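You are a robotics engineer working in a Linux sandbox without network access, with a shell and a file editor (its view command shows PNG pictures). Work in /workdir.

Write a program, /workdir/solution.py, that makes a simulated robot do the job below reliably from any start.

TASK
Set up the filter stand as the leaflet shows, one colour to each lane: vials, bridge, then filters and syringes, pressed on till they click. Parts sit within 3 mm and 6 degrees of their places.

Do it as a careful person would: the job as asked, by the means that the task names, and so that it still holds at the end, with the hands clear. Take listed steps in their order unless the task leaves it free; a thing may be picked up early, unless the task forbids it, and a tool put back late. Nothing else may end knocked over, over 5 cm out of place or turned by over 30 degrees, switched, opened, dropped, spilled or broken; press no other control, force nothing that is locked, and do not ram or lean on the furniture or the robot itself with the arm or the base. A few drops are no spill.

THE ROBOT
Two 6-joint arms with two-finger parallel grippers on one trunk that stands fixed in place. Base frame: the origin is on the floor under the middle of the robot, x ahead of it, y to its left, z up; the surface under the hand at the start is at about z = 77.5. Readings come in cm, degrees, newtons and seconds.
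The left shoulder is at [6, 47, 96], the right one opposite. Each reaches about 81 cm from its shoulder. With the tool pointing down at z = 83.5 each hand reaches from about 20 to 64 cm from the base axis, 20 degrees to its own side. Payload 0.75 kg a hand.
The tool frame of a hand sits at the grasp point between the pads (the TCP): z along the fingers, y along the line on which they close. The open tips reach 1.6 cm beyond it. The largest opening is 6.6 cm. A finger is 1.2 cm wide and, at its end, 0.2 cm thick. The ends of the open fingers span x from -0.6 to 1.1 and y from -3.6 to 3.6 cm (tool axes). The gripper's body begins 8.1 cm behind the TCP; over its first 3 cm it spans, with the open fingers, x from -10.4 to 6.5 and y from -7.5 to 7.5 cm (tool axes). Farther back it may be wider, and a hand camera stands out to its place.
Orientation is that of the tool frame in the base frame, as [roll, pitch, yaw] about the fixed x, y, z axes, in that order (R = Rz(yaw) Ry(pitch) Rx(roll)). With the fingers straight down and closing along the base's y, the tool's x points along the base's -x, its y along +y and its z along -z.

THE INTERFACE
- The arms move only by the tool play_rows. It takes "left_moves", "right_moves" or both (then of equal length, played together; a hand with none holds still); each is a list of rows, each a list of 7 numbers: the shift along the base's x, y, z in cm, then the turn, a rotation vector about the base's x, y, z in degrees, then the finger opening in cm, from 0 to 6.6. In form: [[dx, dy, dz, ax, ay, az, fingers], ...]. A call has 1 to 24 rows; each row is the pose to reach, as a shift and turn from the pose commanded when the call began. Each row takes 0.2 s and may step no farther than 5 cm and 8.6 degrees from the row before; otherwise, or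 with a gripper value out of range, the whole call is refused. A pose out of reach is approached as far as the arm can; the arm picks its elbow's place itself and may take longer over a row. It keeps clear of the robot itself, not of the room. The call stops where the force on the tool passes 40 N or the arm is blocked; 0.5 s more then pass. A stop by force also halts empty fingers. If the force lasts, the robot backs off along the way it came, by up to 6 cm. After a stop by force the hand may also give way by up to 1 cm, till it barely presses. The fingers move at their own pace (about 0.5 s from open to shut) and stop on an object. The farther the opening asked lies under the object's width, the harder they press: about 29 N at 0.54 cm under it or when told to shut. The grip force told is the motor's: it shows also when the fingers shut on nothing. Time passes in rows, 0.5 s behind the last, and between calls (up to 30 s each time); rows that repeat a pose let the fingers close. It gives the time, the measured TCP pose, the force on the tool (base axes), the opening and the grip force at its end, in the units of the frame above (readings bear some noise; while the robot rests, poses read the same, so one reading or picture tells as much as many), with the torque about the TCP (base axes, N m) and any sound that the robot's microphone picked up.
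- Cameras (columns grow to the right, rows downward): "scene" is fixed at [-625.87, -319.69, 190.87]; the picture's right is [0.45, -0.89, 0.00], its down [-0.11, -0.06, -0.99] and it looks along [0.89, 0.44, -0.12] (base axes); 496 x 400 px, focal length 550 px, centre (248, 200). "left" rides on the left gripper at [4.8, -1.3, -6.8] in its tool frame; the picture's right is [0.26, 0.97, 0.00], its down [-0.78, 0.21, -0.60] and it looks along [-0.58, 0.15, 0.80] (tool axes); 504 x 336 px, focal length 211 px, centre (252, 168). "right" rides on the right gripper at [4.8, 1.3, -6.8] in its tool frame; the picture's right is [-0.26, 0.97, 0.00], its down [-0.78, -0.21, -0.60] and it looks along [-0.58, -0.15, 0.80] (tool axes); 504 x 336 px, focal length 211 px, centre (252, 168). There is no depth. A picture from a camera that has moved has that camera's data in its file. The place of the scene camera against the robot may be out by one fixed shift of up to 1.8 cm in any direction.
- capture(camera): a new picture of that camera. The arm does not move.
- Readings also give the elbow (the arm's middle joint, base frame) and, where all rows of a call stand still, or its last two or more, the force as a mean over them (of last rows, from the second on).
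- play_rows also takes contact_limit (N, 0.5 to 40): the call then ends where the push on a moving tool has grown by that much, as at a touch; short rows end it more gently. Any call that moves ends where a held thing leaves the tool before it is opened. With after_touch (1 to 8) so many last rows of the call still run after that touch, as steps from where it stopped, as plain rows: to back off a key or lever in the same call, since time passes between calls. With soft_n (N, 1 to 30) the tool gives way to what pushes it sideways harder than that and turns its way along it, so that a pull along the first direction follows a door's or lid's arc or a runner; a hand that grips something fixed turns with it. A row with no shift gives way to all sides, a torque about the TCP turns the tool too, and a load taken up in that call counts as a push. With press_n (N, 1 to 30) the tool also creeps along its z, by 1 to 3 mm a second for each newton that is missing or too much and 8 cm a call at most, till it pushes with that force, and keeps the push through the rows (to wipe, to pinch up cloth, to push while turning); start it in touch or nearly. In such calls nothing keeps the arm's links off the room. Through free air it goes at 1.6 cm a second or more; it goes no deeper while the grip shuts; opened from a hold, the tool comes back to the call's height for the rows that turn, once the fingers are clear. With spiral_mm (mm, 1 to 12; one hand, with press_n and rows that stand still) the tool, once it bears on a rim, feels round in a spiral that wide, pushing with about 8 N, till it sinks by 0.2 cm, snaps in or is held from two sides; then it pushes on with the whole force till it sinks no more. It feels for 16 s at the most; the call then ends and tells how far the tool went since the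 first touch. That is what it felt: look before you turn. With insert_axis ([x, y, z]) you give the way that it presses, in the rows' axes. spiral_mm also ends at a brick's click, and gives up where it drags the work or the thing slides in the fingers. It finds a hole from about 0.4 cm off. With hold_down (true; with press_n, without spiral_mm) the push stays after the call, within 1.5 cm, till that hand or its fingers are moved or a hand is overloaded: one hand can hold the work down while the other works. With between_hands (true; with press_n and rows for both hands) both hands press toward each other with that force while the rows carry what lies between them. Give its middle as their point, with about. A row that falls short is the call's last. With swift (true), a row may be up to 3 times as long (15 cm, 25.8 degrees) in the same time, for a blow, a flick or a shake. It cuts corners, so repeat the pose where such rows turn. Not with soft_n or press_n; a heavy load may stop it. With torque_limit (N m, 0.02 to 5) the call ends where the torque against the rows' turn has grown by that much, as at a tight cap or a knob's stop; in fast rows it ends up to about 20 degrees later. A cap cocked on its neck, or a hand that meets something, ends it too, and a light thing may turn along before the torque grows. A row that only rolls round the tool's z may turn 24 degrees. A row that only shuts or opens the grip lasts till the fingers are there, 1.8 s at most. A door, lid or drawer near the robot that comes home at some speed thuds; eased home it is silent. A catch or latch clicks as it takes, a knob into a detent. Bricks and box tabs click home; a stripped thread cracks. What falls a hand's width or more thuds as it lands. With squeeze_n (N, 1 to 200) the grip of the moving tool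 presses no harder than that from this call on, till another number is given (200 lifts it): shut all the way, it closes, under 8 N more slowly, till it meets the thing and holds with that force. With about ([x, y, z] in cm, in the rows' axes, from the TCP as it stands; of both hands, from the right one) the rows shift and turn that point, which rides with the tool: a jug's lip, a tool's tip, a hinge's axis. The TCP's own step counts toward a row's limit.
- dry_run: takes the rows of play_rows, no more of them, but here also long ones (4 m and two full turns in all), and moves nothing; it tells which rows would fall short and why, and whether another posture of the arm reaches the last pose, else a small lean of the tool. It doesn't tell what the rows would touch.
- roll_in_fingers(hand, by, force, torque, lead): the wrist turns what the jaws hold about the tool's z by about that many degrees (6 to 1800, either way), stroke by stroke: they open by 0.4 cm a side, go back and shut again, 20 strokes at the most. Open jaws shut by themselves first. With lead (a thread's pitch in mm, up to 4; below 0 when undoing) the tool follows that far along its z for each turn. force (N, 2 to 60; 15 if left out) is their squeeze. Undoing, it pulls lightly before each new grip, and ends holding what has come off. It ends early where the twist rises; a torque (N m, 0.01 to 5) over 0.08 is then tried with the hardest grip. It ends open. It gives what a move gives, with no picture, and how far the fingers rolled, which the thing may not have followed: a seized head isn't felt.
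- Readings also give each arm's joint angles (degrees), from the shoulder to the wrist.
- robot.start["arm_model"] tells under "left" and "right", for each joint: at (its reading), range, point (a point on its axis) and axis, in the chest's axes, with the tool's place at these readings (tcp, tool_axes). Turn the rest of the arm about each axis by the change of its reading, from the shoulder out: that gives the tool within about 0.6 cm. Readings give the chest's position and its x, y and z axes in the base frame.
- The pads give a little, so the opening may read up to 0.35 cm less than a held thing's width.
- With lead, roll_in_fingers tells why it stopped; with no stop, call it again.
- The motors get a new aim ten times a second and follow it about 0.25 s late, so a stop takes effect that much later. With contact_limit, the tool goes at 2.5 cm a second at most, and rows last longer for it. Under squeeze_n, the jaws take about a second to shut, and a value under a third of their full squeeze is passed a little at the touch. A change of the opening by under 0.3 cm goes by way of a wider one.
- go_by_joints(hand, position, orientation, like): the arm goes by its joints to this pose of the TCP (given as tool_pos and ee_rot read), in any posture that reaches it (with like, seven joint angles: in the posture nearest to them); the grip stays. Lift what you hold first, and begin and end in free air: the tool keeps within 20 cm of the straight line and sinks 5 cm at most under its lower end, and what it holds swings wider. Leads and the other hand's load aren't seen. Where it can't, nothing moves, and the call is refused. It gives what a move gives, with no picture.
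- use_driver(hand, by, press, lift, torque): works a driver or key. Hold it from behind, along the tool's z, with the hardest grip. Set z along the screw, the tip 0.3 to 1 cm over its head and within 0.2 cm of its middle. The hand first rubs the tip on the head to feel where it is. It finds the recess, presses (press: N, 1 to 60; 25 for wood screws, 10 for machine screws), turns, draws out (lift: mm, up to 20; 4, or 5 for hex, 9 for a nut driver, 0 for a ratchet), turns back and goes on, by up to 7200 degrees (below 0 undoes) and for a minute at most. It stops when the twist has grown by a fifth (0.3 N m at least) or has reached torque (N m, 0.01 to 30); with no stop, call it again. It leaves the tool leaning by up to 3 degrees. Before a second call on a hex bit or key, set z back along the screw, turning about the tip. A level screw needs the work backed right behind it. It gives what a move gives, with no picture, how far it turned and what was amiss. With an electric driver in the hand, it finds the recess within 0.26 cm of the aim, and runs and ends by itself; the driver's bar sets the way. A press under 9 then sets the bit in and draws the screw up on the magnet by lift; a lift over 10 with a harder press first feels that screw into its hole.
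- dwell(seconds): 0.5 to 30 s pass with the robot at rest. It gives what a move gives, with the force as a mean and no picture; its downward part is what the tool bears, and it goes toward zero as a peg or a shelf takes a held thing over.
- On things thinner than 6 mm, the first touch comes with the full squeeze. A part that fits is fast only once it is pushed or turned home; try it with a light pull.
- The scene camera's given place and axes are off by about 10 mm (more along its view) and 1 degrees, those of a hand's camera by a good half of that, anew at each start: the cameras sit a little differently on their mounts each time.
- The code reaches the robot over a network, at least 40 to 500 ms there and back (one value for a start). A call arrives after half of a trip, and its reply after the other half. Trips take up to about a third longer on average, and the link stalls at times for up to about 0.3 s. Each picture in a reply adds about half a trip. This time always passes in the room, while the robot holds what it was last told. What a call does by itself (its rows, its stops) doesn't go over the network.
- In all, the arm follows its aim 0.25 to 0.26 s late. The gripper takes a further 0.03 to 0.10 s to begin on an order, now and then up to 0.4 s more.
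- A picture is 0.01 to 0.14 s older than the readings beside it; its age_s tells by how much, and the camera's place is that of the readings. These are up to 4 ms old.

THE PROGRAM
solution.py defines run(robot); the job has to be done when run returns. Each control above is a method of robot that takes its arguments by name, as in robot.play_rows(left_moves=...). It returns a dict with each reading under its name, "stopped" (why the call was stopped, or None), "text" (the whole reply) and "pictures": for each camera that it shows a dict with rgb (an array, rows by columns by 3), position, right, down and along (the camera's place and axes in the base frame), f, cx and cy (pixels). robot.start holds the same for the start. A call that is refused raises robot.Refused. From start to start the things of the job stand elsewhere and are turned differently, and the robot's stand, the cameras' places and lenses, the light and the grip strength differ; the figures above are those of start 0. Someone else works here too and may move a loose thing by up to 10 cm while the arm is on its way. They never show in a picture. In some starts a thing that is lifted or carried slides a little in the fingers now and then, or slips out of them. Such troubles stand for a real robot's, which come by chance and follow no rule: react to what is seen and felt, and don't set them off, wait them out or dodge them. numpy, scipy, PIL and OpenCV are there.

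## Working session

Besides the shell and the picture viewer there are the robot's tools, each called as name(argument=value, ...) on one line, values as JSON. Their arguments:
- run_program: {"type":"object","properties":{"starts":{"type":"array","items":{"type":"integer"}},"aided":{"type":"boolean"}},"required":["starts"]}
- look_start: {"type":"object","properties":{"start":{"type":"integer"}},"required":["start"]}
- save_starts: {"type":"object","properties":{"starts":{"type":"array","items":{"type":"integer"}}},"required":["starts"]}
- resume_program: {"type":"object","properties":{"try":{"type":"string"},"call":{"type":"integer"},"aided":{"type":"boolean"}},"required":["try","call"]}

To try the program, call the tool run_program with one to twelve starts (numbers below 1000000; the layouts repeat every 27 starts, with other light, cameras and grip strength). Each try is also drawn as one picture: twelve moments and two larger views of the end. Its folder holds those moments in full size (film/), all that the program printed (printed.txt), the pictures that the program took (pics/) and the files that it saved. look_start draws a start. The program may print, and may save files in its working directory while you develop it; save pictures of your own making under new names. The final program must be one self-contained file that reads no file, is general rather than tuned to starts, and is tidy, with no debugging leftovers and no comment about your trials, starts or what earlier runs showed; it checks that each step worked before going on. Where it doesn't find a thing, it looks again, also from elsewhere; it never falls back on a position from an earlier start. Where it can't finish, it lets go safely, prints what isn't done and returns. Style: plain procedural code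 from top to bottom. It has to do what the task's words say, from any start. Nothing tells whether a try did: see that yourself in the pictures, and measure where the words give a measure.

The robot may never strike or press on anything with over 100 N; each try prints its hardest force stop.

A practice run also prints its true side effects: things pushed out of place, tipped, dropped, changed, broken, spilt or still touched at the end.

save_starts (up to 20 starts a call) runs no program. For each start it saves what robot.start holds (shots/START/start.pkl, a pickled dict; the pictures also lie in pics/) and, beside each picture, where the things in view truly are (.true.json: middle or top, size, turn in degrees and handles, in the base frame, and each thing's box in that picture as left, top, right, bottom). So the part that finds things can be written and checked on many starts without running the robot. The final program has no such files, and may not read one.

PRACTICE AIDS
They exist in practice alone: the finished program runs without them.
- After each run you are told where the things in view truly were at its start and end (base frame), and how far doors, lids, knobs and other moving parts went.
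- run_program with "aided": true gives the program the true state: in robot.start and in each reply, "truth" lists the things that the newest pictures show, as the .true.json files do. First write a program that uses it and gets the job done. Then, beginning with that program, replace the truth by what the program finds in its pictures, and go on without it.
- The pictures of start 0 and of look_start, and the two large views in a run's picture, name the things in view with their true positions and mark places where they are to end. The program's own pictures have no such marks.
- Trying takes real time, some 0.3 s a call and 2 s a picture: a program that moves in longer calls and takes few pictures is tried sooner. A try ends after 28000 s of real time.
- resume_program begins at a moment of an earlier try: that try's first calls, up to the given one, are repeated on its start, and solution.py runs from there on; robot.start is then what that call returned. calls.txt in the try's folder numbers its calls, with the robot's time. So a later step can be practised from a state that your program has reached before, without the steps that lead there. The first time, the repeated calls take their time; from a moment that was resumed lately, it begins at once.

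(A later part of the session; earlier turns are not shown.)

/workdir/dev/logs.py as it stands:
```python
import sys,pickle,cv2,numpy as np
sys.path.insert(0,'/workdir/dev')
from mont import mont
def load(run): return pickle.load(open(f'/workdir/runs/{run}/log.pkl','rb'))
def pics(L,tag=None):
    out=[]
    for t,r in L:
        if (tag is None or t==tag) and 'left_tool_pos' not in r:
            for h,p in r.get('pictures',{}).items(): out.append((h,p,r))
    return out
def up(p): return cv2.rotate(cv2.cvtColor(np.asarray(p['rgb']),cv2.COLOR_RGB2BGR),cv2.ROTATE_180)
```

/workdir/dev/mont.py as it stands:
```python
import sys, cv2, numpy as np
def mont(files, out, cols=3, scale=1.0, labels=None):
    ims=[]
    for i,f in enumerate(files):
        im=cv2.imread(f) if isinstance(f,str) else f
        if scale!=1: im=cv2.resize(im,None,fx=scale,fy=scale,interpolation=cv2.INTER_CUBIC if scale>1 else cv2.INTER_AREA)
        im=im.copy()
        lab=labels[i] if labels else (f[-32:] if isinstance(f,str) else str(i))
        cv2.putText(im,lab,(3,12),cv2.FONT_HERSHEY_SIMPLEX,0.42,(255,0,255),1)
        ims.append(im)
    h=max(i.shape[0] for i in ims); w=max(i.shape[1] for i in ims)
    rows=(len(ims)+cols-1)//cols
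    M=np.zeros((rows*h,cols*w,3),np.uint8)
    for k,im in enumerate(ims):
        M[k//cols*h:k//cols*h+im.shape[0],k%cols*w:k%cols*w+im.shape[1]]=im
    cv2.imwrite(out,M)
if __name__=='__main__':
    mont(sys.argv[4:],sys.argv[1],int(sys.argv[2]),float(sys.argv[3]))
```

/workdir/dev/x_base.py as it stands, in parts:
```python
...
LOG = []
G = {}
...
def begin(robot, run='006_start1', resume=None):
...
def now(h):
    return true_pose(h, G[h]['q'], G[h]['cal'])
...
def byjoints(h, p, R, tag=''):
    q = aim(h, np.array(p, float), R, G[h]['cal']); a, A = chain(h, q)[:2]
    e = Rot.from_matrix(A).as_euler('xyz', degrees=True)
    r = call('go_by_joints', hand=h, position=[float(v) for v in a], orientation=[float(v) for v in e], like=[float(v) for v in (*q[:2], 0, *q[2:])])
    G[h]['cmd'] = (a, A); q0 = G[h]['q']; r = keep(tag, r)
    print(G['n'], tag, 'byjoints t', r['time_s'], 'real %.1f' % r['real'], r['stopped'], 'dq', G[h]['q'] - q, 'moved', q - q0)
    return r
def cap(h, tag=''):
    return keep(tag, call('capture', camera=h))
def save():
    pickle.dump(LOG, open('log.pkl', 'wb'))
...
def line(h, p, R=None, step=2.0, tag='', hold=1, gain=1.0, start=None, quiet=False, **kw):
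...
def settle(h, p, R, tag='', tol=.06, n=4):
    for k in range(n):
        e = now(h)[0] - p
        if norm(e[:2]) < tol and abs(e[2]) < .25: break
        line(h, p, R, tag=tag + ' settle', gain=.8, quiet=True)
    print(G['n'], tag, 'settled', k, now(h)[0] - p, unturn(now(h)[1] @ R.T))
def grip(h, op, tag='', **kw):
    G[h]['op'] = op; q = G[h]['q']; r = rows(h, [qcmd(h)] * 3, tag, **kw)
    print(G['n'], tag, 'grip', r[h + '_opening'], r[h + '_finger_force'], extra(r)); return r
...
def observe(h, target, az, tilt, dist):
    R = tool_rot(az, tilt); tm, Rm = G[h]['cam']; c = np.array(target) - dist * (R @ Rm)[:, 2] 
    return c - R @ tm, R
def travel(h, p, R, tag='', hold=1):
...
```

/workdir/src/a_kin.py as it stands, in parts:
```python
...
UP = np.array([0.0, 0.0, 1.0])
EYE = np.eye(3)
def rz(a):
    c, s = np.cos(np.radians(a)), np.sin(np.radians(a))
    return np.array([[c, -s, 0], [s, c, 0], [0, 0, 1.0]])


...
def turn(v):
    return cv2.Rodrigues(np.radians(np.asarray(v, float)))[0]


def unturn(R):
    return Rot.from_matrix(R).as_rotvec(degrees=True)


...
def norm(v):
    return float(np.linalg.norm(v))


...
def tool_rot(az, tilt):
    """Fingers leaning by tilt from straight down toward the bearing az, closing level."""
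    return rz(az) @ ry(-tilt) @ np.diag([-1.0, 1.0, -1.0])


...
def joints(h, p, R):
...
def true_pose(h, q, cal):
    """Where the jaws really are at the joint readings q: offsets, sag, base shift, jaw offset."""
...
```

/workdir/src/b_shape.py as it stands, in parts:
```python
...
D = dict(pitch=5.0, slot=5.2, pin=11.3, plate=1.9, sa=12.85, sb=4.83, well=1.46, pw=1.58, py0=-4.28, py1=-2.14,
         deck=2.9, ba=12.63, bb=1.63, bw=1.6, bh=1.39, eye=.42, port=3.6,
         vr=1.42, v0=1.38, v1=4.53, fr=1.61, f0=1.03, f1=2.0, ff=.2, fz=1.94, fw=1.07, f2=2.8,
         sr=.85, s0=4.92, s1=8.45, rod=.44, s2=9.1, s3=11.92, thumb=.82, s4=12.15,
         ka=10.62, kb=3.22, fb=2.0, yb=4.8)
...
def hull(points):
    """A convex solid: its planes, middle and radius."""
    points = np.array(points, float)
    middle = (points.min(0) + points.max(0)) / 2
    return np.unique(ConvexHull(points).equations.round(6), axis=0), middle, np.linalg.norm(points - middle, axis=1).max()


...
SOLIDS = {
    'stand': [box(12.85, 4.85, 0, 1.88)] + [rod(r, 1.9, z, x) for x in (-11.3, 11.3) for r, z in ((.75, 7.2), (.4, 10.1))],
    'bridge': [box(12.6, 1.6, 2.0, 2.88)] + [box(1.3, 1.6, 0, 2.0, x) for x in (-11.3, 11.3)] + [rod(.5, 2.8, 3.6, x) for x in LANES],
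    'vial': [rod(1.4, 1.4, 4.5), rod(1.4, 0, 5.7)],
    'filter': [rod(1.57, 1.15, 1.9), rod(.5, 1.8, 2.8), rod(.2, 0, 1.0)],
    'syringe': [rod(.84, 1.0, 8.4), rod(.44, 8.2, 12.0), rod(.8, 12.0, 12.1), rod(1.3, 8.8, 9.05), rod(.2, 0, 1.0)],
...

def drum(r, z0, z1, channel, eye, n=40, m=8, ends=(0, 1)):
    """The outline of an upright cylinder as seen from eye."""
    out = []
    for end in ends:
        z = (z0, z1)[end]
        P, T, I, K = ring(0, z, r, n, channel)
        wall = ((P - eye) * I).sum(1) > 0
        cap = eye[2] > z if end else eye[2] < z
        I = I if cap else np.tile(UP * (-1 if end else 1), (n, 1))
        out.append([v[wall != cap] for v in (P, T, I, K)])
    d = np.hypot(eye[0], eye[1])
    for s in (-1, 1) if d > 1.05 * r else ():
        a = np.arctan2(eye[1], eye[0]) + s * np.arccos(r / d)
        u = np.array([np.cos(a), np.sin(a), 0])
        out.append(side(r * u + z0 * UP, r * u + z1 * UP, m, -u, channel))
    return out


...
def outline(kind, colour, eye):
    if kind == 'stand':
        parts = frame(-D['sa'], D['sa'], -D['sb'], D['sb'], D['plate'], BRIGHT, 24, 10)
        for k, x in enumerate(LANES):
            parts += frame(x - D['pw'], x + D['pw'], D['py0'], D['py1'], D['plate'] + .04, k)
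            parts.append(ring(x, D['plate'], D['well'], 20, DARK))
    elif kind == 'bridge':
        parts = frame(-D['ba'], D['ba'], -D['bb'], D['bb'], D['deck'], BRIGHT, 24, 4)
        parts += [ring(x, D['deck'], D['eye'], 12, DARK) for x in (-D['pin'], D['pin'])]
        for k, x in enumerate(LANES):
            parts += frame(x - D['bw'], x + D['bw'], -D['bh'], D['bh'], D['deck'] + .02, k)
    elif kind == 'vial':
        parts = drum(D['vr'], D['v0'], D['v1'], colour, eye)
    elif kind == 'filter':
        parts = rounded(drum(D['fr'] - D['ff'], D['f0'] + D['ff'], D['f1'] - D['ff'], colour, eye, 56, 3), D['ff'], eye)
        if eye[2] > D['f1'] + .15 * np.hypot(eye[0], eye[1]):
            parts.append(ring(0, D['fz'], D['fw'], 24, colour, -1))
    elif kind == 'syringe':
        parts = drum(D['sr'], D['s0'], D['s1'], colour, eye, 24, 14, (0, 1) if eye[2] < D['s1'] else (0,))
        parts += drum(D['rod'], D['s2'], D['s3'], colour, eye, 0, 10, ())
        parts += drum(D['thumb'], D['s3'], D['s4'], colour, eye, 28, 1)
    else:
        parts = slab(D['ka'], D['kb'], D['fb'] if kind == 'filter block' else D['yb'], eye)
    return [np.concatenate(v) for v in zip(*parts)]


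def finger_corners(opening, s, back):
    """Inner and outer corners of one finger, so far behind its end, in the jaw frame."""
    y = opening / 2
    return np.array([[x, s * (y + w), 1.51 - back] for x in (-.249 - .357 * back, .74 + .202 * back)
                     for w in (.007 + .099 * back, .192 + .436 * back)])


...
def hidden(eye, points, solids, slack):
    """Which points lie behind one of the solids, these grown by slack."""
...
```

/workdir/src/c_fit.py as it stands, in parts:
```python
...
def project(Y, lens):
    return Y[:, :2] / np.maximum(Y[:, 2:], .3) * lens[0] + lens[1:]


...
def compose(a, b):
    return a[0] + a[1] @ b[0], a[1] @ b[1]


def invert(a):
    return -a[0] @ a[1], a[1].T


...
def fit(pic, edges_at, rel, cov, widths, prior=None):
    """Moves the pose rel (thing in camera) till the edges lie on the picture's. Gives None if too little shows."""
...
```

View /workdir/view/a.png

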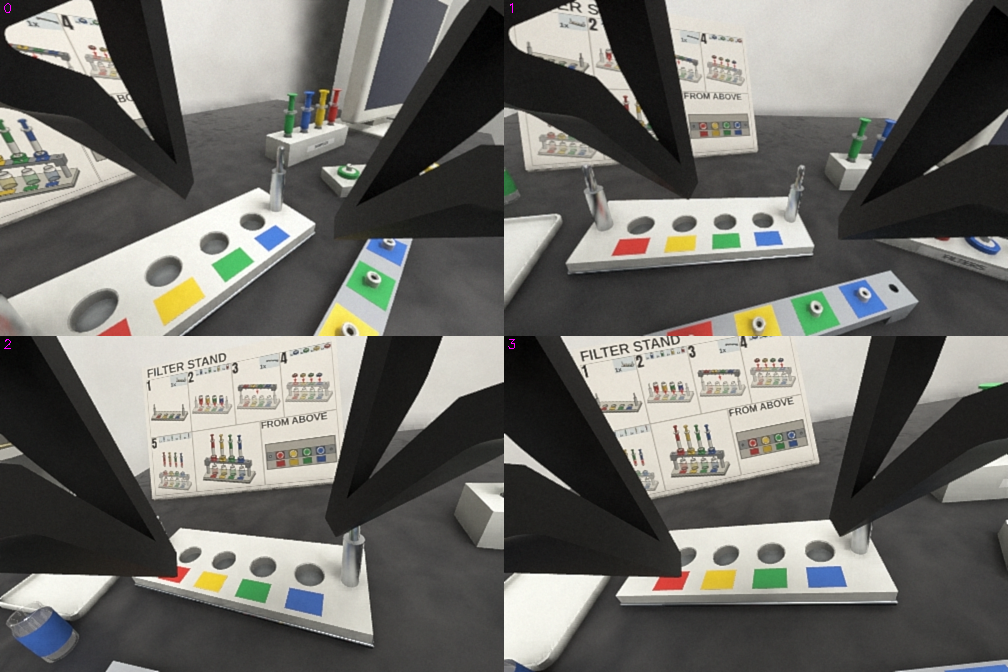

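```bash
cd /workdir; cat > dev/x_vis.py <<'E'

def mkpic(p,h):
    cal=G[h]; Rc=Rot.from_matrix(np.array([p['right'],p['down'],p['along']]).T).as_matrix(); tg,Rg=cal['given']
    R=Rc@Rg.T; q=joints(h,np.array(p['position'])-R@tg,R); jaw=true_pose(h,q,cal['cal'])
    return dict(rgb=p['rgb'],img=p['rgb'].astype(np.float32),lens=np.array([p['f'],p['cx']-.5,p['cy']-.5]),faint=5,cam=compose(jaw,cal['cam']),jaw=jaw,op=G['r'][h+'_opening'],h=h,q=q)
def visible(pic,kind,colour,rel,others=()):
    eye=invert(rel)[0]; E=outline(kind,colour,eye); bad=hidden(eye,E[0],SOLIDS[kind][:{'vial':1,'syringe':3}.get(kind,9)],-.06)
    for pose,sol,sl in [(pic['jaw'],[hull(np.r_[finger_corners(pic['op'],s,0),finger_corners(pic['op'],s,7.5)]) for s in(-1,1)],.08)]+[(p,SOLIDS[k],.05) for k,p in others]:
        T=compose(compose(invert(pose),pic['cam']),rel); bad|=hidden(T[0]+T[1]@eye,T[0]+E[0]@T[1].T,sol,sl)
    return [v[~bad] for v in E]
def overlay(pic,items,s=2):
    im=cv2.resize(cv2.cvtColor((255*(pic['rgb']/255.)**.8).astype(np.uint8),cv2.COLOR_RGB2BGR),None,fx=s,fy=s,interpolation=cv2.INTER_CUBIC)
    for E,rel in items:
        for p in project(E[0]@rel[1].T+rel[0],pic['lens']):
            if np.abs(p).max()<2000: cv2.circle(im,(int((p[0]+.5)*s),int((p[1]+.5)*s)),1,(255,0,255),-1)
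    return cv2.rotate(im,cv2.ROTATE_180)
def snap(h,tag=''):
    r=cap(h,tag); P=mkpic(r['pictures'][h],h); P['items']=[]; P['n']=G['n']; P['truth']=r.get('truth',[]); return P
def locate(P,kind,colour,guess,sig,others=(),widths=(9,7,5,4,3,2,2,1.5,1.5)):
    rel=compose(invert(P['cam']),guess); cov=np.diag(np.array(sig,float)**2)
    f=fit(P,lambda r:visible(P,kind,colour,r,others),rel,cov,widths)
    if f is None: print('  no fit',kind); return guess
    P['items'].append((visible(P,kind,colour,f['rel'],others),f['rel'])); cv2.imwrite('o%03d.png'%P['n'],overlay(P,P['items']))
    w=compose(P['cam'],f['rel']); print('  fit',kind,f['count'],'%.2f'%f['share'],'pos',w[0],'d',w[0]-guess[0],unturn(w[1]@guess[1].T),'sd',np.sqrt(np.diag(np.linalg.inv(f['info']+np.linalg.inv(cov)))))
    return w
def inhand(P,kind,colour,guess,sig=(.3,.3,.3,3,3,.01)):
    w=locate(P,kind,colour,compose(P['jaw'],guess),sig); return compose(invert(P['jaw']),w)
def truth(r,name,near):
    T=[x for x in r.get('truth',[]) if name in x['name']]
    if T:
        x=min(T,key=lambda x:norm(np.array(x['centre'][:2])-near[:2])); return name,x['centre'],x['yaw'],x['tilt']
def grasp(h,kind,colour,pose,z,az,tilt,op,depth,sig=(.3,.3,.1,.3,.3,.01),x=0,**kw):
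    R=tool_rot(az,tilt); at=lambda pose:pose[0]+pose[1]@[x,0,z]-R@[.25,0,depth]; p=at(pose); G[h]['op']=op
    travel(h,p-5*R[:,2]+[0,0,7],R); line(h,p-4*R[:,2]+[0,0,2],R,hold=2)
    P=snap(h,'pre'); pose=locate(P,kind,colour,pose,sig); p=at(pose)
    line(h,p-1*R[:,2]+[0,0,.6],R,1.); line(h,p,R,.5); settle(h,p,R,'',.1,3)
    grip(h,0.,**kw); G['hold']=compose(invert(now(h)),pose); p=now(h)[0]
    line(h,p+[0,0,8],R,tag='lift',hold=2); P=snap(h,'held'); G['hold']=inhand(P,kind,colour,G['hold'],(.3,.3,.3,3,3,.01 if kind!='bridge' else 2)); print(truth(LOG[-1][1],kind,p))
    return pose
def jaw_for(target,az,tilt,free=True):
    H=G['hold']; R=tool_rot(az,tilt); up=(R@H[1])[:,2]; v=np.cross(up,UP); R=turn(np.degrees(v))@R
    if not free: R=target[1]@H[1].T
    return target[0]-R@H[0],R
def part(h): return compose(now(h),G['hold'])
E
cat > dev/x4.py <<'E'
def run(robot):
    begin(robot,'006_start5')
    try:
        h='left'; S=(np.array([45.5,-2,77.5]),rz(-97))
        grasp(h,'vial',3,(np.array([34.7,14.3,77.5]),EYE),4.3,-50,35,4.8,.3)
        up=lambda S,z,x=7.5:(S[0]+S[1]@[x,0,z],S[1])
        p,R=jaw_for(up(S,12),-45,35); travel(h,p,R)
        p,R=jaw_for(up(S,4.5),-45,35); line(h,p,R,hold=2)
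        P=snap(h,'hover'); G['hold']=inhand(P,'vial',3,G['hold']); S=locate(P,'stand',0,S,(.3,.3,.2,.4,.4,1),[('vial',part(h))])
        p,R=jaw_for(up(S,2.6),-45,35); line(h,p,R,.5); settle(h,p,R)
        for z in (2.2,1.8,1.4,1.0,.6,.2,-.2):
            p,R=jaw_for(up(S,z),-45,35); r=line(h,p,R,.2,'z %.1f'%z); print('   vial in stand',compose(invert(S),part(h))[0],truth(r,'vial',p))
        P=snap(h,'in'); inhand(P,'vial',3,G['hold'])
        r=grip(h,4.); print(truth(r,'vial',p)); p,R=now(h); line(h,p-2*R[:,2]+[0,0,7],R); P=snap(h,'after'); locate(P,'vial',3,up(S,.6),(.3,.3,.5,2,2,.01),[('stand',S)]);locate(P,'stand',0,S,(.3,.3,.2,.4,.4,1),[('vial',up(S,.6))]); print(truth(LOG[-1][1],'vial',p))
        travel(h,[30,25,105],tool_rot(-45,20))
        h='right'; B=(np.array([32.3,-7.4,77.5]),rz(-90))
        grasp(h,'bridge',0,B,2.4,90,20,5.2,.1,(.3,.3,.1,.3,.3,1))
        p,R=jaw_for(up(S,14,0),83,20,False); line(h,[*now(h)[0][:2],p[2]]); travel(h,p,R)
        p,R=jaw_for(up(S,11.5,0),83,20,False); line(h,p,R,hold=2)
        P=snap(h,'hover'); G['hold']=inhand(P,'bridge',0,G['hold'],(.3,.3,.3,2,2,2)); S=locate(P,'stand',0,S,(.4,.4,.2,.4,.4,1),[('bridge',part(h)),('vial',up(S,.6))])
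        G['S']=S; p,R=jaw_for(up(S,10.7,0),83,20,False); line(h,p,R,.4); settle(h,p,R)
        a,A=observe('left',S[0]+[0,0,9],-40,40,20); travel('left',a,A,hold=2); snap('left','side')
    finally:
        save()
E
cat > dev/mk.sh <<'E'
cat src/a_kin.py src/b_shape.py src/c_fit.py dev/x_base.py dev/x_vis.py dev/$1.py > solution.py; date
E
sh dev/mk.sh x4
```

```text
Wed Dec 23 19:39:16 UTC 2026
```

run_program(starts=[5], aided=true)

```text
start 5: the program ran to its end; ended at 78 s after 53 calls; force stops 0; side effects: fs bridge is still touched; picture: runs/010_start5/film.png
truly, at the start (base frame, cm): filter stand middle [45.5, -2.0, 82.5], turned -97.0 degrees; port bridge middle [32.3, -7.4, 79.3], turned -90.0 degrees; collecting vial middle [52.8, 30.3, 80.3], turned -63.0 degrees; collecting vial middle [34.7, 14.3, 80.3], turned -115.0 degrees; disc filter middle [37.8, -32.5, 79.9], turned -127.0 degrees; sample syringe middle [52.3, -45.8, 84.4], turned -97.0 degrees; disc filter middle [31.6, -40.9, 79.9], turned -127.0 degrees; sample syringe middle [52.9, -40.7, 84.4], turned -97.0 degrees; disc filter middle [40.9, -28.4, 79.9], turned -127.0 degrees; sample syringe middle [54.3, -30.4, 84.4], turned -97.0 degrees; disc filter middle [34.7, -36.7, 79.9], turned -127.0 degrees; sample syringe middle [53.6, -35.5, 84.4], turned -97.0 degrees; filter block middle [36.2, -34.6, 78.5], turned -127.0 degrees; vial tray middle [44.0, 22.0, 78.1], turned -90.0 degrees; syringe block middle [53.3, -38.1, 79.9], turned -97.0 degrees
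truly, at the end (base frame, cm): filter stand middle [45.5, -2.0, 82.5], turned -97.0 degrees; port bridge middle [45.2, -2.0, 90.1], turned -97.0 degrees; collecting vial middle [59.8, 29.9, 80.3], turned 113.0 degrees; collecting vial middle [56.7, 24.0, 80.3], turned -174.0 degrees; collecting vial middle [44.5, -9.5, 81.0], turned -112.0 degrees; disc filter middle [37.8, -32.5, 79.9], turned -127.0 degrees; disc filter middle [40.9, -28.4, 79.9], turned -127.0 degrees; disc filter middle [34.7, -36.7, 79.9], turned -127.0 degrees; vial tray middle [44.0, 22.0, 78.1], turned -90.0 degrees; filter leaflet middle [76.2, 5.6, 90.8], turned -83.0 degrees; filter block middle [36.2, -34.6, 78.5], turned -127.0 degrees; syringe block middle [53.3, -38.1, 79.9], turned -97.0 degrees
0.07 0.15 1.35] [-1.25  0.04 -0.82] q-qc [-0.71 -1.72  2.72  2.21 -1.31 -2.34] F [-2.9, 5.7, 2.7] []
   vial in stand [7.46 0.07 1.15] ('vial', [44.5, -9.5, 81.4], -112.0, 1)
  fit vial 25 0.56 pos [44.68 -9.36 78.5 ] d [-0.03 -0.02 -0.15] [ 0.8   1.72 -0.04] sd [0.05 0.04 0.04 0.92 1.03 0.01]
28  grip 4.04 0.1 []
('vial', [44.5, -9.5, 81.0], -112.0, 0)
29  t 46.7 err [-0.14  0.03  1.52] [-1.32  0.32 -0.65] q-qc [-0.52  1.71  1.11  1.66 -0.07 -1.27] F [0.2, -0.3, -6.5] []
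  no fit vial
  no fit stand
('vial', [44.5, -9.5, 81.0], -112.0, 0)
31  travel 9 t 49.5 real 2.5 q-qc [-0.44  0.91 -1.49  1.39  1.37 -1.  ] q [ 39.5  -17.88 112.08   5.16  68.11  -3.46] []
32  travel 13 t 52.9 real 3.6 q-qc [-0.6  -0.43  0.18  1.14  0.69 -1.07] q [ 52.18  14.31  99.94  10.68  49.2  -47.11] []
33  t 54.6 err [-0.11 -0.21  0.38] [0.64 0.79 0.42] q-qc [-0.78 -0.58  0.26  1.43  0.98 -1.62] F [1.1, 0.8, 4.0] []
  fit bridge 114 0.95 pos [32.51 -7.49 77.6 ] d [ 0.21 -0.09  0.1 ] [-0.1   0.07 -0.03] sd [0.02 0.01 0.02 0.27 0.11 0.05]
35  t 56.6 err [-0.12 -0.01  0.47] [0.9  0.66 0.26] q-qc [-0.6  -0.6   1.12  1.67  0.75 -1.62] F [-5.7, -7.2, 3.0] []
36  t 58.4 err [0.03 0.05 0.59] [0.95 0.57 0.52] q-qc [-0.71 -0.58  0.8   2.19  1.05 -2.49] F [-1.3, -4.9, 2.7] []
39  settled 2 [-0.03 -0.    0.45] [0.52 0.48 0.49]
40  grip 3.17 32.4 []
41 lift t 64.5 err [-0.13  0.    0.29] [0.47 0.65 0.58] q-qc [-0.48  1.99  0.72  1.48  0.44 -1.62] F [0.1, 0.1, -8.8] []
  fit bridge 94 0.80 pos [32.23 -7.53 85.99] d [-0.18 -0.02  0.06] [-0.26  0.15  0.12] sd [0.01 0.02 0.01 0.36 0.06 0.04]
('bridge', [32.0, -7.5, 87.7], -90.0, 0)
43  t 66.0 err [-0.32 -0.02  0.3 ] [0.16 0.8  0.7 ] q-qc [-0.29  2.01  0.61  1.16  0.8  -1.12] F [0.1, 1.2, -8.8] []
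44  travel 4 t 67.6 real 3.6 q-qc [-0.18 -0.52  1.82  1.02 -0.22 -0.94] q [ 47.06  39.78  52.37   7.85  69.48 -39.65] []
45  t 69.2 err [-0.23 -0.07  0.16] [0.36 0.63 0.57] q-qc [-0.38  0.01  0.24  1.18  0.62 -0.58] F [1.3, 2.1, 2.2] []
  fit bridge 95 0.81 pos [45.29 -1.96 89.21] d [-0.01  0.   -0.01] [0.02 0.19 0.01] sd [0.01 0.02 0.01 0.33 0.06 0.04]
  fit stand 27 0.96 pos [45.52 -2.01 77.45] d [-0.07 -0.11 -0.08] [-0.11  0.    0.18] sd [0.09 0.03 0.14 0.4  0.36 0.21]
47  t 70.8 err [-0.19 -0.15  0.12] [0.37 0.72 0.26] q-qc [-0.46 -0.08  0.47  1.21  0.48 -0.9 ] F [2.1, 0.5, 1.7] []
51  settled 3 [-0.07 -0.04  0.21] [0.32 0.35 0.25]
52  travel 8 t 77.3 real 4.3 q-qc [-0.53 -1.96  1.63  2.71 -0.32 -2.82] q [ 58.61  18.19 106.73 -36.95  21.97  55.22] []
```

```bash
cd /workdir; cut -c1-220 runs/010*/printed.txt; python dev/mont.py view/a.png 3 0.5 runs/010*/o*.png runs/010*/pics/*left.png
```

```text
1  travel 8 t 2.4 real 2.4 q-qc [-0.74  0.13 -0.28  3.34  1.61 -3.44] q [ 45.44  -3.05 126.07   9.3   24.66  -6.99] []
2  t 4.2 err [-0.04  0.07  0.88] [-0.71  0.25 -0.54] q-qc [-0.8  -1.58 -0.19  5.5   1.66 -5.93] F [3.3, 0.3, 4.9] []
  fit vial 32 0.57 pos [34.93 14.42 77.67] d [0.23 0.12 0.17] [-0.03  0.02 -0.  ] sd [0.03 0.03 0.06 0.28 0.28 0.01]
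4  t 6.1 err [-0.13  0.21  1.01] [-0.81  0.08 -0.47] q-qc [-0.78 -2.05  1.39  8.44  1.53 -8.89] F [-5.8, 6.1, 4.5] []
5  t 8.1 err [-0.06  0.12  1.05] [-1.06  0.58 -0.69] q-qc [-1.09 -1.94  1.11  2.5   2.47 -3.07] F [-5.4, 6.5, 4.9] []
8  settled 2 [0.02 0.05 1.11] [-1.17  0.45 -0.69]
9  grip 2.26 33.1 []
10 lift t 14.4 err [-0.04  0.23  0.86] [-1.01  0.42 -0.61] q-qc [-1.15  0.35  0.87  5.2   0.84 -5.59] F [1.9, -0.4, -8.0] []
  fit vial 30 0.67 pos [34.88 14.52 86.51] d [ 0.   -0.07 -0.01] [ 0.62  1.55 -0.  ] sd [0.04 0.04 0.03 0.79 0.78 0.01]
('vial', [34.7, 14.5, 89.2], -115.0, 0)
12  travel 8 t 16.9 real 4.5 q-qc [-0.61 -1.26  2.05  1.77 -0.81 -1.51] q [55.73 46.45 41.65 -5.36 55.85 15.87] []
13  t 19.1 err [-0.32  0.07  1.04] [-1.06  0.26 -0.87] q-qc [-0.37 -1.53  1.85  1.95 -0.72 -1.77] F [2.7, -3.2, 5.5] []
  fit vial 31 0.69 pos [44.24 -9.46 83.15] d [-0.02  0.04  0.12] [-0.66 -1.05  0.02] sd [0.05 0.05 0.04 0.91 0.88 0.01]
  fit stand 17 0.89 pos [45.59 -1.9  77.53] d [0.09 0.1  0.03] [ 0.07 -0.26 -0.1 ] sd [0.12 0.14 0.14 0.34 0.36 0.38]
15  t 21.5 err [0.05 0.26 1.13] [-0.99  0.03 -0.44] q-qc [-0.23 -1.56  2.73  1.54 -1.17 -1.49] F [-8.4, 13.9, 1.2] []
19  settled 3 [-0.18  0.01  1.17] [-1.3   0.17 -0.67]
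20 z 2.2 t 27.9 err [-0.29  0.01  1.18] [-1.29  0.44 -0.79] q-qc [-0.42 -1.6   2.69  2.3  -1.17 -1.89] F [-11.2, 16.2, 0.3] []
   vial in stand [ 7.66 -0.31  3.38] ('vial', [44.2, -9.6, 83.7], -111.0, 1)
21 z 1.8 t 30.5 err [-0.11  0.11  1.07] [-0.8   0.27 -0.56] q-qc [-0.46 -1.25  2.13  1.74 -0.6  -1.64] F [-6.7, 10.3, 1.7] []
   vial in stand [ 7.49 -0.14  2.87] ('vial', [44.4, -9.5, 83.2], -111.0, 1)
22 z 1.4 t 32.9 err [-0.08  0.    1.36] [-1.37  0.12 -0.73] q-qc [-0.52 -1.57  2.39  2.09 -0.64 -1.92] F [-7.6, 11.8, 2.8] []
   vial in stand [ 7.64 -0.07  2.76] ('vial', [44.4, -9.6, 83.0], -111.0, 2)
23 z 1.0 t 35.5 err [-0.16  0.06  1.07] [-1.04  0.5  -0.73] q-qc [-0.53 -1.33  2.29  2.36 -0.82 -2.11] F [-12.0, 18.4, 0.7] []
   vial in stand [ 7.56 -0.2   2.08] ('vial', [44.3, -9.5, 82.4], -111.0, 1)
24 z 0.6 t 37.9 err [-0.07  0.08  1.15] [-0.93  0.14 -0.75] q-qc [-0.51 -1.37  2.29  1.9  -0.87 -1.96] F [-10.6, 18.1, 1.8] []
   vial in stand [ 7.52 -0.08  1.75] ('vial', [44.4, -9.5, 82.0], -112.0, 1)
25 z 0.2 t 40.2 err [0.03 0.09 1.45] [-1.33 -0.04 -0.6 ] q-qc [-0.59 -1.74  2.59  1.86 -1.22 -1.8 ] F [-6.3, 10.6, 2.1] []
   vial in stand [7.54 0.04 1.65] ('vial', [44.5, -9.5, 81.9], -112.0, 1)
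26 z -0.2 t 43.0 err [0.07 0.15 1.35] [-1.25  0.04 -0.82] q-qc [-0.71 -1.72  2.72  2.21 -1.31 -2.34] F [-2.9, 5.7, 2.7] []
   vial in stand [7.46 0.07 1.15] ('vial', [44.5, -9.5, 81.4], -112.0, 1)
  fit vial 25 0.56 pos [44.68 -9.36 78.5 ] d [-0.03 -0.02 -0.15] [ 0.8   1.72 -0.04] sd [0.05 0.04 0.04 0.92 1.03 0.01]
28  grip 4.04 0.1 []
('vial', [44.5, -9.5, 81.0], -112.0, 0)
29  t 46.7 err [-0.14  0.03  1.52] [-1.32  0.32 -0.65] q-qc [-0.52  1.71  1.11  1.66 -0.07 -1.27] F [0.2, -0.3, -6.5] []
  no fit vial
  no fit stand
('vial', [44.5, -9.5, 81.0], -112.0, 0)
31  travel 9 t 49.5 real 2.5 q-qc [-0.44  0.91 -1.49  1.39  1.37 -1.  ] q [ 39.5  -17.88 112.08   5.16  68.11  -3.46] []
32  travel 13 t 52.9 real 3.6 q-qc [-0.6  -0.43  0.18  1.14  0.69 -1.07] q [ 52.18  14.31  99.94  10.68  49.2  -47.11] []
33  t 54.6 err [-0.11 -0.21  0.38] [0.64 0.79 0.42] q-qc [-0.78 -0.58  0.26  1.43  0.98 -1.62] F [1.1, 0.8, 4.0] []
  fit bridge 114 0.95 pos [32.51 -7.49 77.6 ] d [ 0.21 -0.09  0.1 ] [-0.1   0.07 -0.03] sd [0.02 0.01 0.02 0.27 0.11 0.05]
35  t 56.6 err [-0.12 -0.01  0.47] [0.9  0.66 0.26] q-qc [-0.6  -0.6   1.12  1.67  0.75 -1.62] F [-5.7, -7.2, 3.0] []
36  t 58.4 err [0.03 0.05 0.59] [0.95 0.57 0.52] q-qc [-0.71 -0.58  0.8   2.19  1.05 -2.49] F [-1.3, -4.9, 2.7] []
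39  settled 2 [-0.03 -0.    0.45] [0.52 0.48 0.49]
40  grip 3.17 32.4 []
41 lift t 64.5 err [-0.13  0.    0.29] [0.47 0.65 0.58] q-qc [-0.48  1.99  0.72  1.48  0.44 -1.62] F [0.1, 0.1, -8.8] []
  fit bridge 94 0.80 pos [32.23 -7.53 85.99] d [-0.18 -0.02  0.06] [-0.26  0.15  0.12] sd [0.01 0.02 0.01 0.36 0.06 0.04]
('bridge', [32.0, -7.5, 87.7], -90.0, 0)
43  t 66.0 err [-0.32 -0.02  0.3 ] [0.16 0.8  0.7 ] q-qc [-0.29  2.01  0.61  1.16  0.8  -1.12] F [0.1, 1.2, -8.8] []
44  travel 4 t 67.6 real 3.6 q-qc [-0.18 -0.52  1.82  1.02 -0.22 -0.94] q [ 47.06  39.78  52.37   7.85  69.48 -39.65] []
45  t 69.2 err [-0.23 -0.07  0.16] [0.36 0.63 0.57] q-qc [-0.38  0.01  0.24  1.18  0.62 -0.58] F [1.3, 2.1, 2.2] []
  fit bridge 95 0.81 pos [45.29 -1.96 89.21] d [-0.01  0.   -0.01] [0.02 0.19 0.01] sd [0.01 0.02 0.01 0.33 0.06 0.04]
  fit stand 27 0.96 pos [45.52 -2.01 77.45] d [-0.07 -0.11 -0.08] [-0.11  0.    0.18] sd [0.09 0.03 0.14 0.4  0.36 0.21]
47  t 70.8 err [-0.19 -0.15  0.12] [0.37 0.72 0.26] q-qc [-0.46 -0.08  0.47  1.21  0.48 -0.9 ] F [2.1, 0.5, 1.7] []
51  settled 3 [-0.07 -0.04  0.21] [0.32 0.35 0.25]
52  travel 8 t 77.3 real 4.3 q-qc [-0.53 -1.96  1.63  2.71 -0.32 -2.82] q [ 58.61  18.19 106.73 -36.95  21.97  55.22] []
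```

```bash
cd /workdir; python - <<'E'
import sys,glob; sys.path.insert(0,'dev')
from logs import *
L=load('010_start5'); 
fs=sorted(glob.glob('runs/010*/o*.png')); ims=[cv2.resize(cv2.imread(f),None,fx=.5,fy=.5,interpolation=cv2.INTER_AREA) for f in fs]
P=pics(L)
mont(ims+[up(P[4][1]),up(P[-1][1])],'view/a.png',3,1,[f[-8:] for f in fs]+['after','side'])
E
```

```text
(no output)
```

View /workdir/view/a.png

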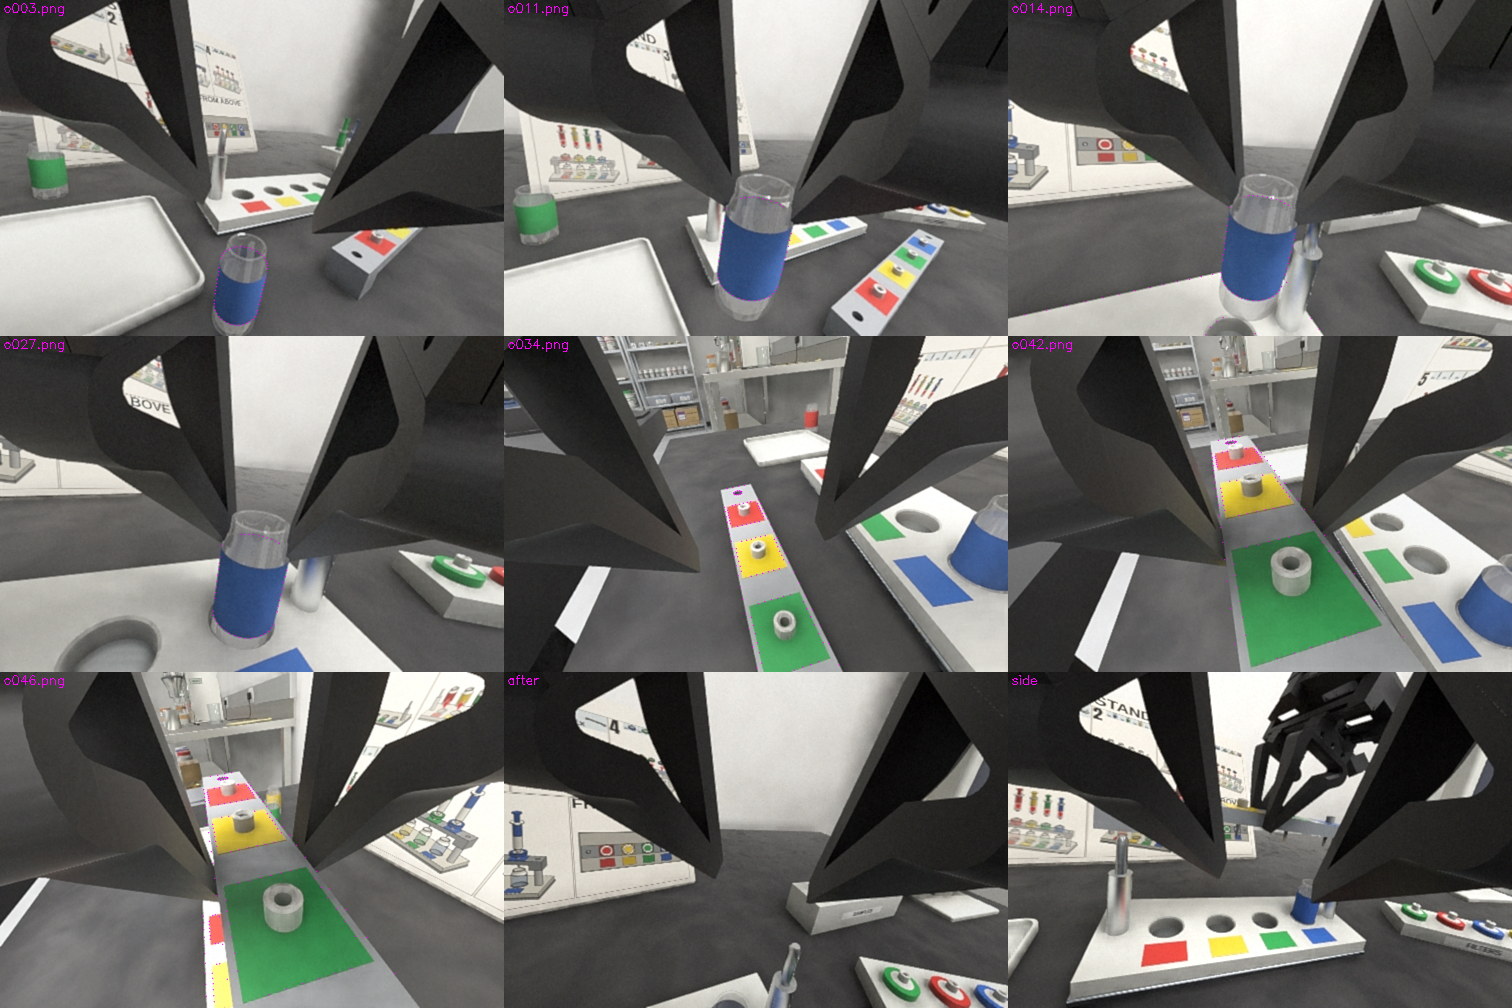

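```bash
cd /workdir; python - <<'E'
s=open('src/b_shape.py').read()
s=s.replace('''def drum(r, z0, z1, channel, eye, n=40, m=8, ends=(0, 1)):
    """The outline of an upright cylinder as seen from eye."""''','''def drum(r, z0, z1, channel, eye, n=40, m=8, ends=(0, 1), capped=True):
    """The outline of an upright cylinder, or of a mere sleeve, as seen from eye."""''')
s=s.replace("cap = eye[2] > z if end else eye[2] < z","cap = capped and (eye[2] > z if end else eye[2] < z)")
s=s.replace("drum(D['vr'], D['v0'], D['v1'], colour, eye)","drum(D['vr'], D['v0'], D['v1'], colour, eye, 48, 12, capped=False)")
s=s.replace("(0, 1) if eye[2] < D['s1'] else (0,))","(0, 1) if eye[2] < D['s1'] else (0,), False)")
open('src/b_shape.py','w').write(s)
E
cat > dev/x5.py <<'E'
def run(robot):
    begin(robot,resume=('010_start5',53))
    try:
        h='right'; S=G['S']; up=lambda S,z,x=7.5:(S[0]+S[1]@[x,0,z],S[1])
        p,R=jaw_for(up(S,14,0),83,20,False); line(h,p,R); byjoints(h,p+[0,0,.5],R)
        p,R=jaw_for(up(S,10.7,0),83,20,False); line(h,p,R,1); settle(h,p,R)
        for z in (9.7,8.7,7.7,7.0,6.3,5.5):
            p,R=jaw_for(up(S,z,0),83,20,False); r=line(h,p,R,.3,'z %.1f'%z); print('   in stand',compose(invert(S),part(h))[0],truth(r,'bridge',p),truth(r,'stand',p))
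        snap('left','side')
        r=grip(h,4.6); p,R=now(h); r=line(h,p+[0,0,8],R); print(truth(r,'bridge',p))
        P=snap('left','side'); print(truth(LOG[-1][1],'bridge',p))
        travel('left',[30,25,105],tool_rot(-45,20))
        travel(h,[32,-20,100],tool_rot(0,10))
        grasp(h,'filter',2,(np.array([40.9,-28.4,78.5]),EYE),2.0,-37,25,4.3,.6)
        line(h,now(h)[0]+[0,0,9])
        B=up(S,7.0,0)
        p,R=jaw_for((B[0]+B[1]@[2.5,0,0]+[-4,-4,8],B[1]),35,25); travel(h,p,R,hold=2)
        P=snap(h,'look'); G['hold']=inhand(P,'filter',2,G['hold']); B=locate(P,'bridge',0,B,(.3,.3,.5,.4,.4,1),[('filter',part(h))])
        p,R=jaw_for(up(B,5.5,2.5),35,25); line(h,p+[0,0,2],R); line(h,p,R,hold=2)
        P=snap(h,'hover'); G['hold']=inhand(P,'filter',2,G['hold']); B=locate(P,'bridge',0,B,(.2,.2,.2,.3,.3,.5),[('filter',part(h))]); G['B']=B
        a,A=observe('left',B[0]+B[1]@[2.5,0,4],-50,50,15); travel('left',a,A,hold=2); snap('left','side')
    finally:
        save()
E
sh dev/mk.sh x5
```

```text
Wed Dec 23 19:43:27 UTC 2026
```

resume_program(try="010_start5", call=53, aided=true)

```text
start 5: the program ran to its end; ended at 123 s after 34 calls; force stops 0; side effects: fs filter green is still touched; picture: runs/011_start5/film.png
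truly, at the start (base frame, cm): filter stand middle [45.5, -2.0, 82.5], turned -97.0 degrees; port bridge middle [32.3, -7.4, 79.3], turned -90.0 degrees; collecting vial middle [52.8, 30.3, 80.3], turned -63.0 degrees; collecting vial middle [34.7, 14.3, 80.3], turned -115.0 degrees; disc filter middle [37.8, -32.5, 79.9], turned -127.0 degrees; sample syringe middle [52.3, -45.8, 84.4], turned -97.0 degrees; disc filter middle [31.6, -40.9, 79.9], turned -127.0 degrees; sample syringe middle [52.9, -40.7, 84.4], turned -97.0 degrees; disc filter middle [40.9, -28.4, 79.9], turned -127.0 degrees; sample syringe middle [54.3, -30.4, 84.4], turned -97.0 degrees; disc filter middle [34.7, -36.7, 79.9], turned -127.0 degrees; sample syringe middle [53.6, -35.5, 84.4], turned -97.0 degrees; filter block middle [36.2, -34.6, 78.5], turned -127.0 degrees; vial tray middle [44.0, 22.0, 78.1], turned -90.0 degrees; syringe block middle [53.3, -38.1, 79.9], turned -97.0 degrees
truly, at the end (base frame, cm): filter stand middle [45.5, -2.0, 82.5], turned -97.0 degrees; port bridge middle [45.5, -2.0, 86.4], turned -97.0 degrees; collecting vial middle [44.5, -9.5, 81.0], turned -112.0 degrees; disc filter middle [37.8, -32.6, 79.9], turned -127.0 degrees; disc filter middle [31.6, -40.9, 79.9], turned -127.0 degrees; disc filter middle [45.1, -4.4, 91.0], turned -73.0 degrees; disc filter middle [34.7, -36.7, 79.9], turned -127.0 degrees; vial tray middle [44.0, 22.0, 78.1], turned -90.0 degrees; filter leaflet middle [76.2, 5.6, 90.8], turned -83.0 degrees; filter block middle [36.3, -34.6, 78.5], turned -127.0 degrees; syringe block middle [53.3, -38.1, 79.9], turned -97.0 degrees
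  -0.05  0.18] [ 0.12 -0.39  0.3 ] q-qc [-0.03  2.27  1.96  0.16 -0.92 -0.57] F [-0.1, 1.6, -6.7] []
('bridge', [45.5, -2.0, 86.4], -97.0, 0)
('bridge', [45.5, -2.0, 86.4], -97.0, 0)
69  travel 8 t 98.1 real 2.0 q-qc [-1.06  0.59 -1.45  1.57  1.4  -1.55] q [ 38.89 -18.2  112.11   5.34  68.14  -4.01] []
70  travel 11 t 101.1 real 2.4 q-qc [-0.25  1.93 -0.19  0.16 -0.18 -0.3 ] q [ 52.62   1.74 101.89 -14.85  70.4   54.81] []
71  travel 6 t 103.0 real 2.2 q-qc [ 0.22  0.46 -0.33  0.06  0.25 -0.02] q [ 46.11   8.05 109.75 -34.98  60.35  96.78] []
72  t 104.8 err [-0.02  0.06 -0.13] [-0.18  0.18 -0.33] q-qc [ 0.3   0.32 -0.39  0.36  0.57  0.  ] F [0.0, 1.2, 4.3] []
  fit filter 54 0.65 pos [ 40.96 -28.3   78.74] d [0.06 0.1  0.24] [-0.02 -0.03  0.  ] sd [0.03 0.03 0.04 0.27 0.27 0.01]
74  t 106.6 err [-0.01 -0.01 -0.09] [ 0.05 -0.02 -0.08] q-qc [ 0.19  0.05 -0.03  0.17  0.09 -0.04] F [0.5, 2.1, 3.8] []
75  t 108.0 err [-0.11  0.05  0.24] [-0.2  -0.2  -0.08] q-qc [ 0.51 -0.39 -0.04  0.12  0.74  0.06] F [-7.3, -1.5, 14.6] []
76  settled 1 [-0.07  0.05  0.23] [ 0.01 -0.1  -0.13]
77  grip 3.15 32.9 []
78 lift t 112.2 err [-0.03  0.11 -0.12] [ 0.14  0.19 -0.05] q-qc [ 0.25  2.05  0.7   0.   -0.31  0.24] F [-0.3, 0.8, -8.8] []
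  fit filter 47 0.67 pos [ 40.89 -28.01  86.89] d [-0.01  0.15  0.27] [-0.47  0.18  0.  ] sd [0.02 0.02 0.02 0.47 0.48 0.01]
('filter', [41.1, -28.3, 87.9], -127.0, 1)
80  t 114.1 err [ 0.03  0.07 -0.23] [0.06 0.28 0.03] q-qc [ 0.15  2.17  0.76 -0.03 -0.42  0.17] F [1.0, 1.4, -7.2] []
81  travel 10 t 117.1 real 3.5 q-qc [-0.02 -0.01  1.34 -0.31 -0.24  0.49] q [ 52.32  18.37  89.66 -15.13  46.83  22.29] []
  fit filter 45 0.64 pos [41.03 -8.75 93.05] d [ 0.01  0.03 -0.03] [1.48 1.1  0.02] sd [0.03 0.03 0.02 0.48 0.62 0.01]
  fit bridge 68 0.88 pos [45.55 -1.93 84.61] d [0.06 0.07 0.16] [ 0.12  0.11 -0.01] sd [0.01 0.03 0.03 0.32 0.24 0.17]
83  t 118.9 err [-0.01 -0.02 -0.08] [-0.16  0.17  0.19] q-qc [-0.25  0.37  0.71  0.43 -0.08 -0.09] F [-9.2, -12.4, -2.1] []
84  t 120.1 err [-0.08 -0.04 -0.15] [-0.06 -0.15 -0.05] q-qc [-0.1   0.15  0.42 -0.07 -0.17  0.08] F [1.3, 0.6, 5.0] []
  fit filter 45 0.64 pos [45.14 -4.5  89.98] d [-0.04 -0.02  0.02] [-0.31  0.15 -0.  ] sd [0.03 0.03 0.02 0.54 0.56 0.01]
  fit bridge 72 0.83 pos [45.56 -2.01 84.57] d [ 0.01 -0.08 -0.04] [-0.17  0.12 -0.17] sd [0.01 0.02 0.01 0.25 0.11 0.09]
86  travel 10 t 123.3 real 4.1 q-qc [ -0.7   -1.24   1.01  11.34  -0.76 -11.58] q [ 53.61  25.85 100.07 -50.29   6.63  57.83] []
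```

```bash
cd /workdir; cut -c1-220 runs/011*/printed.txt | head -32; cat > dev/ov.py <<'E'
import sys,glob,os; sys.path.insert(0,'/workdir/dev')
from logs import *
run=glob.glob('/workdir/runs/'+sys.argv[1]+'*')[0]
L=load(run.split('/')[-1]); ims=[];lab=[]
for t,r in L[1:]:
    if 'left_tool_pos' not in r and (len(sys.argv)<5 or str(r['G']['n']) in sys.argv[4].split(',')):
        f=run+'/o%03d.png'%r['G']['n']
        for h,p in r['pictures'].items():
            ims.append(cv2.imread(f) if os.path.exists(f) else cv2.resize(up(p),None,fx=2,fy=2,interpolation=cv2.INTER_CUBIC)); lab.append(f"{r['G']['n']} {h} {t}")
mont(ims,'/workdir/view/a.png',int(sys.argv[2]),float(sys.argv[3]),lab)
E
python dev/ov.py 011 3 .5
```

```text
54  t 78.7 err [-0.19  0.12  0.43] [0.57 0.45 0.85] q-qc [-0.3   2.99  0.24  1.21  0.51 -1.12] F [-0.4, 1.2, -8.3] []
55  byjoints t 79.5 real 1.4 None dq [-0.15  0.65  0.16  0.    0.4  -0.31] moved [ 0.1   0.01 -0.28 -1.03  0.12  1.09]
56  t 80.9 err [-0.1   0.01 -0.45] [-0.45  0.38 -0.09] q-qc [-0.09  0.79 -0.21 -0.38  0.43  0.53] F [1.6, 1.6, 3.1] []
58  settled 2 [-0.04 -0.02 -0.13] [-0.44  0.28  0.03]
59 z 9.7 t 84.2 err [ 0.05 -0.08 -0.06] [ 0.03 -0.11  0.06] q-qc [ 0.12  1.3   0.21 -0.23 -0.03  0.02] F [5.0, 6.2, 2.8] []
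   in stand [0.07 0.07 9.64] ('bridge', [45.4, -2.0, 88.9], -97.0, 1) ('stand', [45.5, -2.0, 82.5], -97.0, 0)
60 z 8.7 t 85.8 err [ 0.11 -0.09 -0.15] [-0.15  0.18 -0.06] q-qc [-0.31  0.6  -0.36 -0.23  0.48  0.21] F [3.4, 2.2, 3.7] []
   in stand [0.09 0.11 8.55] ('bridge', [45.4, -2.0, 87.8], -97.0, 1) ('stand', [45.5, -2.0, 82.5], -97.0, 0)
61 z 7.7 t 87.2 err [ 0.11 -0.15 -0.23] [-0.1  -0.05 -0.14] q-qc [-0.35  0.37  0.23 -0.32 -0.1   0.18] F [5.5, 4.5, 3.1] []
   in stand [0.14 0.13 7.47] ('bridge', [45.4, -2.1, 86.7], -97.0, 1) ('stand', [45.5, -2.0, 82.5], -97.0, 0)
62 z 7.0 t 88.4 err [ 0.12 -0.15  0.18] [ 0.09 -0.19 -0.16] q-qc [-0.36 -0.    0.17 -0.31  0.11  0.23] F [4.8, 2.6, 8.9] []
   in stand [0.13 0.15 7.18] ('bridge', [45.4, -2.1, 86.4], -97.0, 1) ('stand', [45.5, -2.0, 82.5], -97.0, 0)
63 z 6.3 t 90.0 err [ 0.18 -0.06  0.86] [ 0.37 -0.31 -0.23] q-qc [-0.37 -0.4  -0.34 -0.3   0.71  0.45] F [2.0, -2.0, 14.6] []
   in stand [0.02 0.2  7.16] ('bridge', [45.5, -2.0, 86.4], -97.0, 1) ('stand', [45.5, -2.0, 82.5], -97.0, 0)
64 z 5.5 t 92.0 err [ 0.23 -0.04  1.64] [ 0.73 -0.44 -0.53] q-qc [-0.41 -1.09 -0.49 -0.28  1.12  0.83] F [-2.5, -6.9, 18.4] []
   in stand [-0.03  0.26  7.13] ('bridge', [45.5, -2.0, 86.4], -97.0, 1) ('stand', [45.5, -2.0, 82.5], -97.0, 0)
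66  grip 4.67 0.1 []
67  t 95.4 err [-0.2  -0.05  0.18] [ 0.12 -0.39  0.3 ] q-qc [-0.03  2.27  1.96  0.16 -0.92 -0.57] F [-0.1, 1.6, -6.7] []
('bridge', [45.5, -2.0, 86.4], -97.0, 0)
('bridge', [45.5, -2.0, 86.4], -97.0, 0)
69  travel 8 t 98.1 real 2.0 q-qc [-1.06  0.59 -1.45  1.57  1.4  -1.55] q [ 38.89 -18.2  112.11   5.34  68.14  -4.01] []
70  travel 11 t 101.1 real 2.4 q-qc [-0.25  1.93 -0.19  0.16 -0.18 -0.3 ] q [ 52.62   1.74 101.89 -14.85  70.4   54.81] []
71  travel 6 t 103.0 real 2.2 q-qc [ 0.22  0.46 -0.33  0.06  0.25 -0.02] q [ 46.11   8.05 109.75 -34.98  60.35  96.78] []
72  t 104.8 err [-0.02  0.06 -0.13] [-0.18  0.18 -0.33] q-qc [ 0.3   0.32 -0.39  0.36  0.57  0.  ] F [0.0, 1.2, 4.3] []
  fit filter 54 0.65 pos [ 40.96 -28.3   78.74] d [0.06 0.1  0.24] [-0.02 -0.03  0.  ] sd [0.03 0.03 0.04 0.27 0.27 0.01]
74  t 106.6 err [-0.01 -0.01 -0.09] [ 0.05 -0.02 -0.08] q-qc [ 0.19  0.05 -0.03  0.17  0.09 -0.04] F [0.5, 2.1, 3.8] []
75  t 108.0 err [-0.11  0.05  0.24] [-0.2  -0.2  -0.08] q-qc [ 0.51 -0.39 -0.04  0.12  0.74  0.06] F [-7.3, -1.5, 14.6] []
76  settled 1 [-0.07  0.05  0.23] [ 0.01 -0.1  -0.13]
77  grip 3.15 32.9 []
78 lift t 112.2 err [-0.03  0.11 -0.12] [ 0.14  0.19 -0.05] q-qc [ 0.25  2.05  0.7   0.   -0.31  0.24] F [-0.3, 0.8, -8.8] []
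  fit filter 47 0.67 pos [ 40.89 -28.01  86.89] d [-0.01  0.15  0.27] [-0.47  0.18  0.  ] sd [0.02 0.02 0.02 0.47 0.48 0.01]
('filter', [41.1, -28.3, 87.9], -127.0, 1)
```

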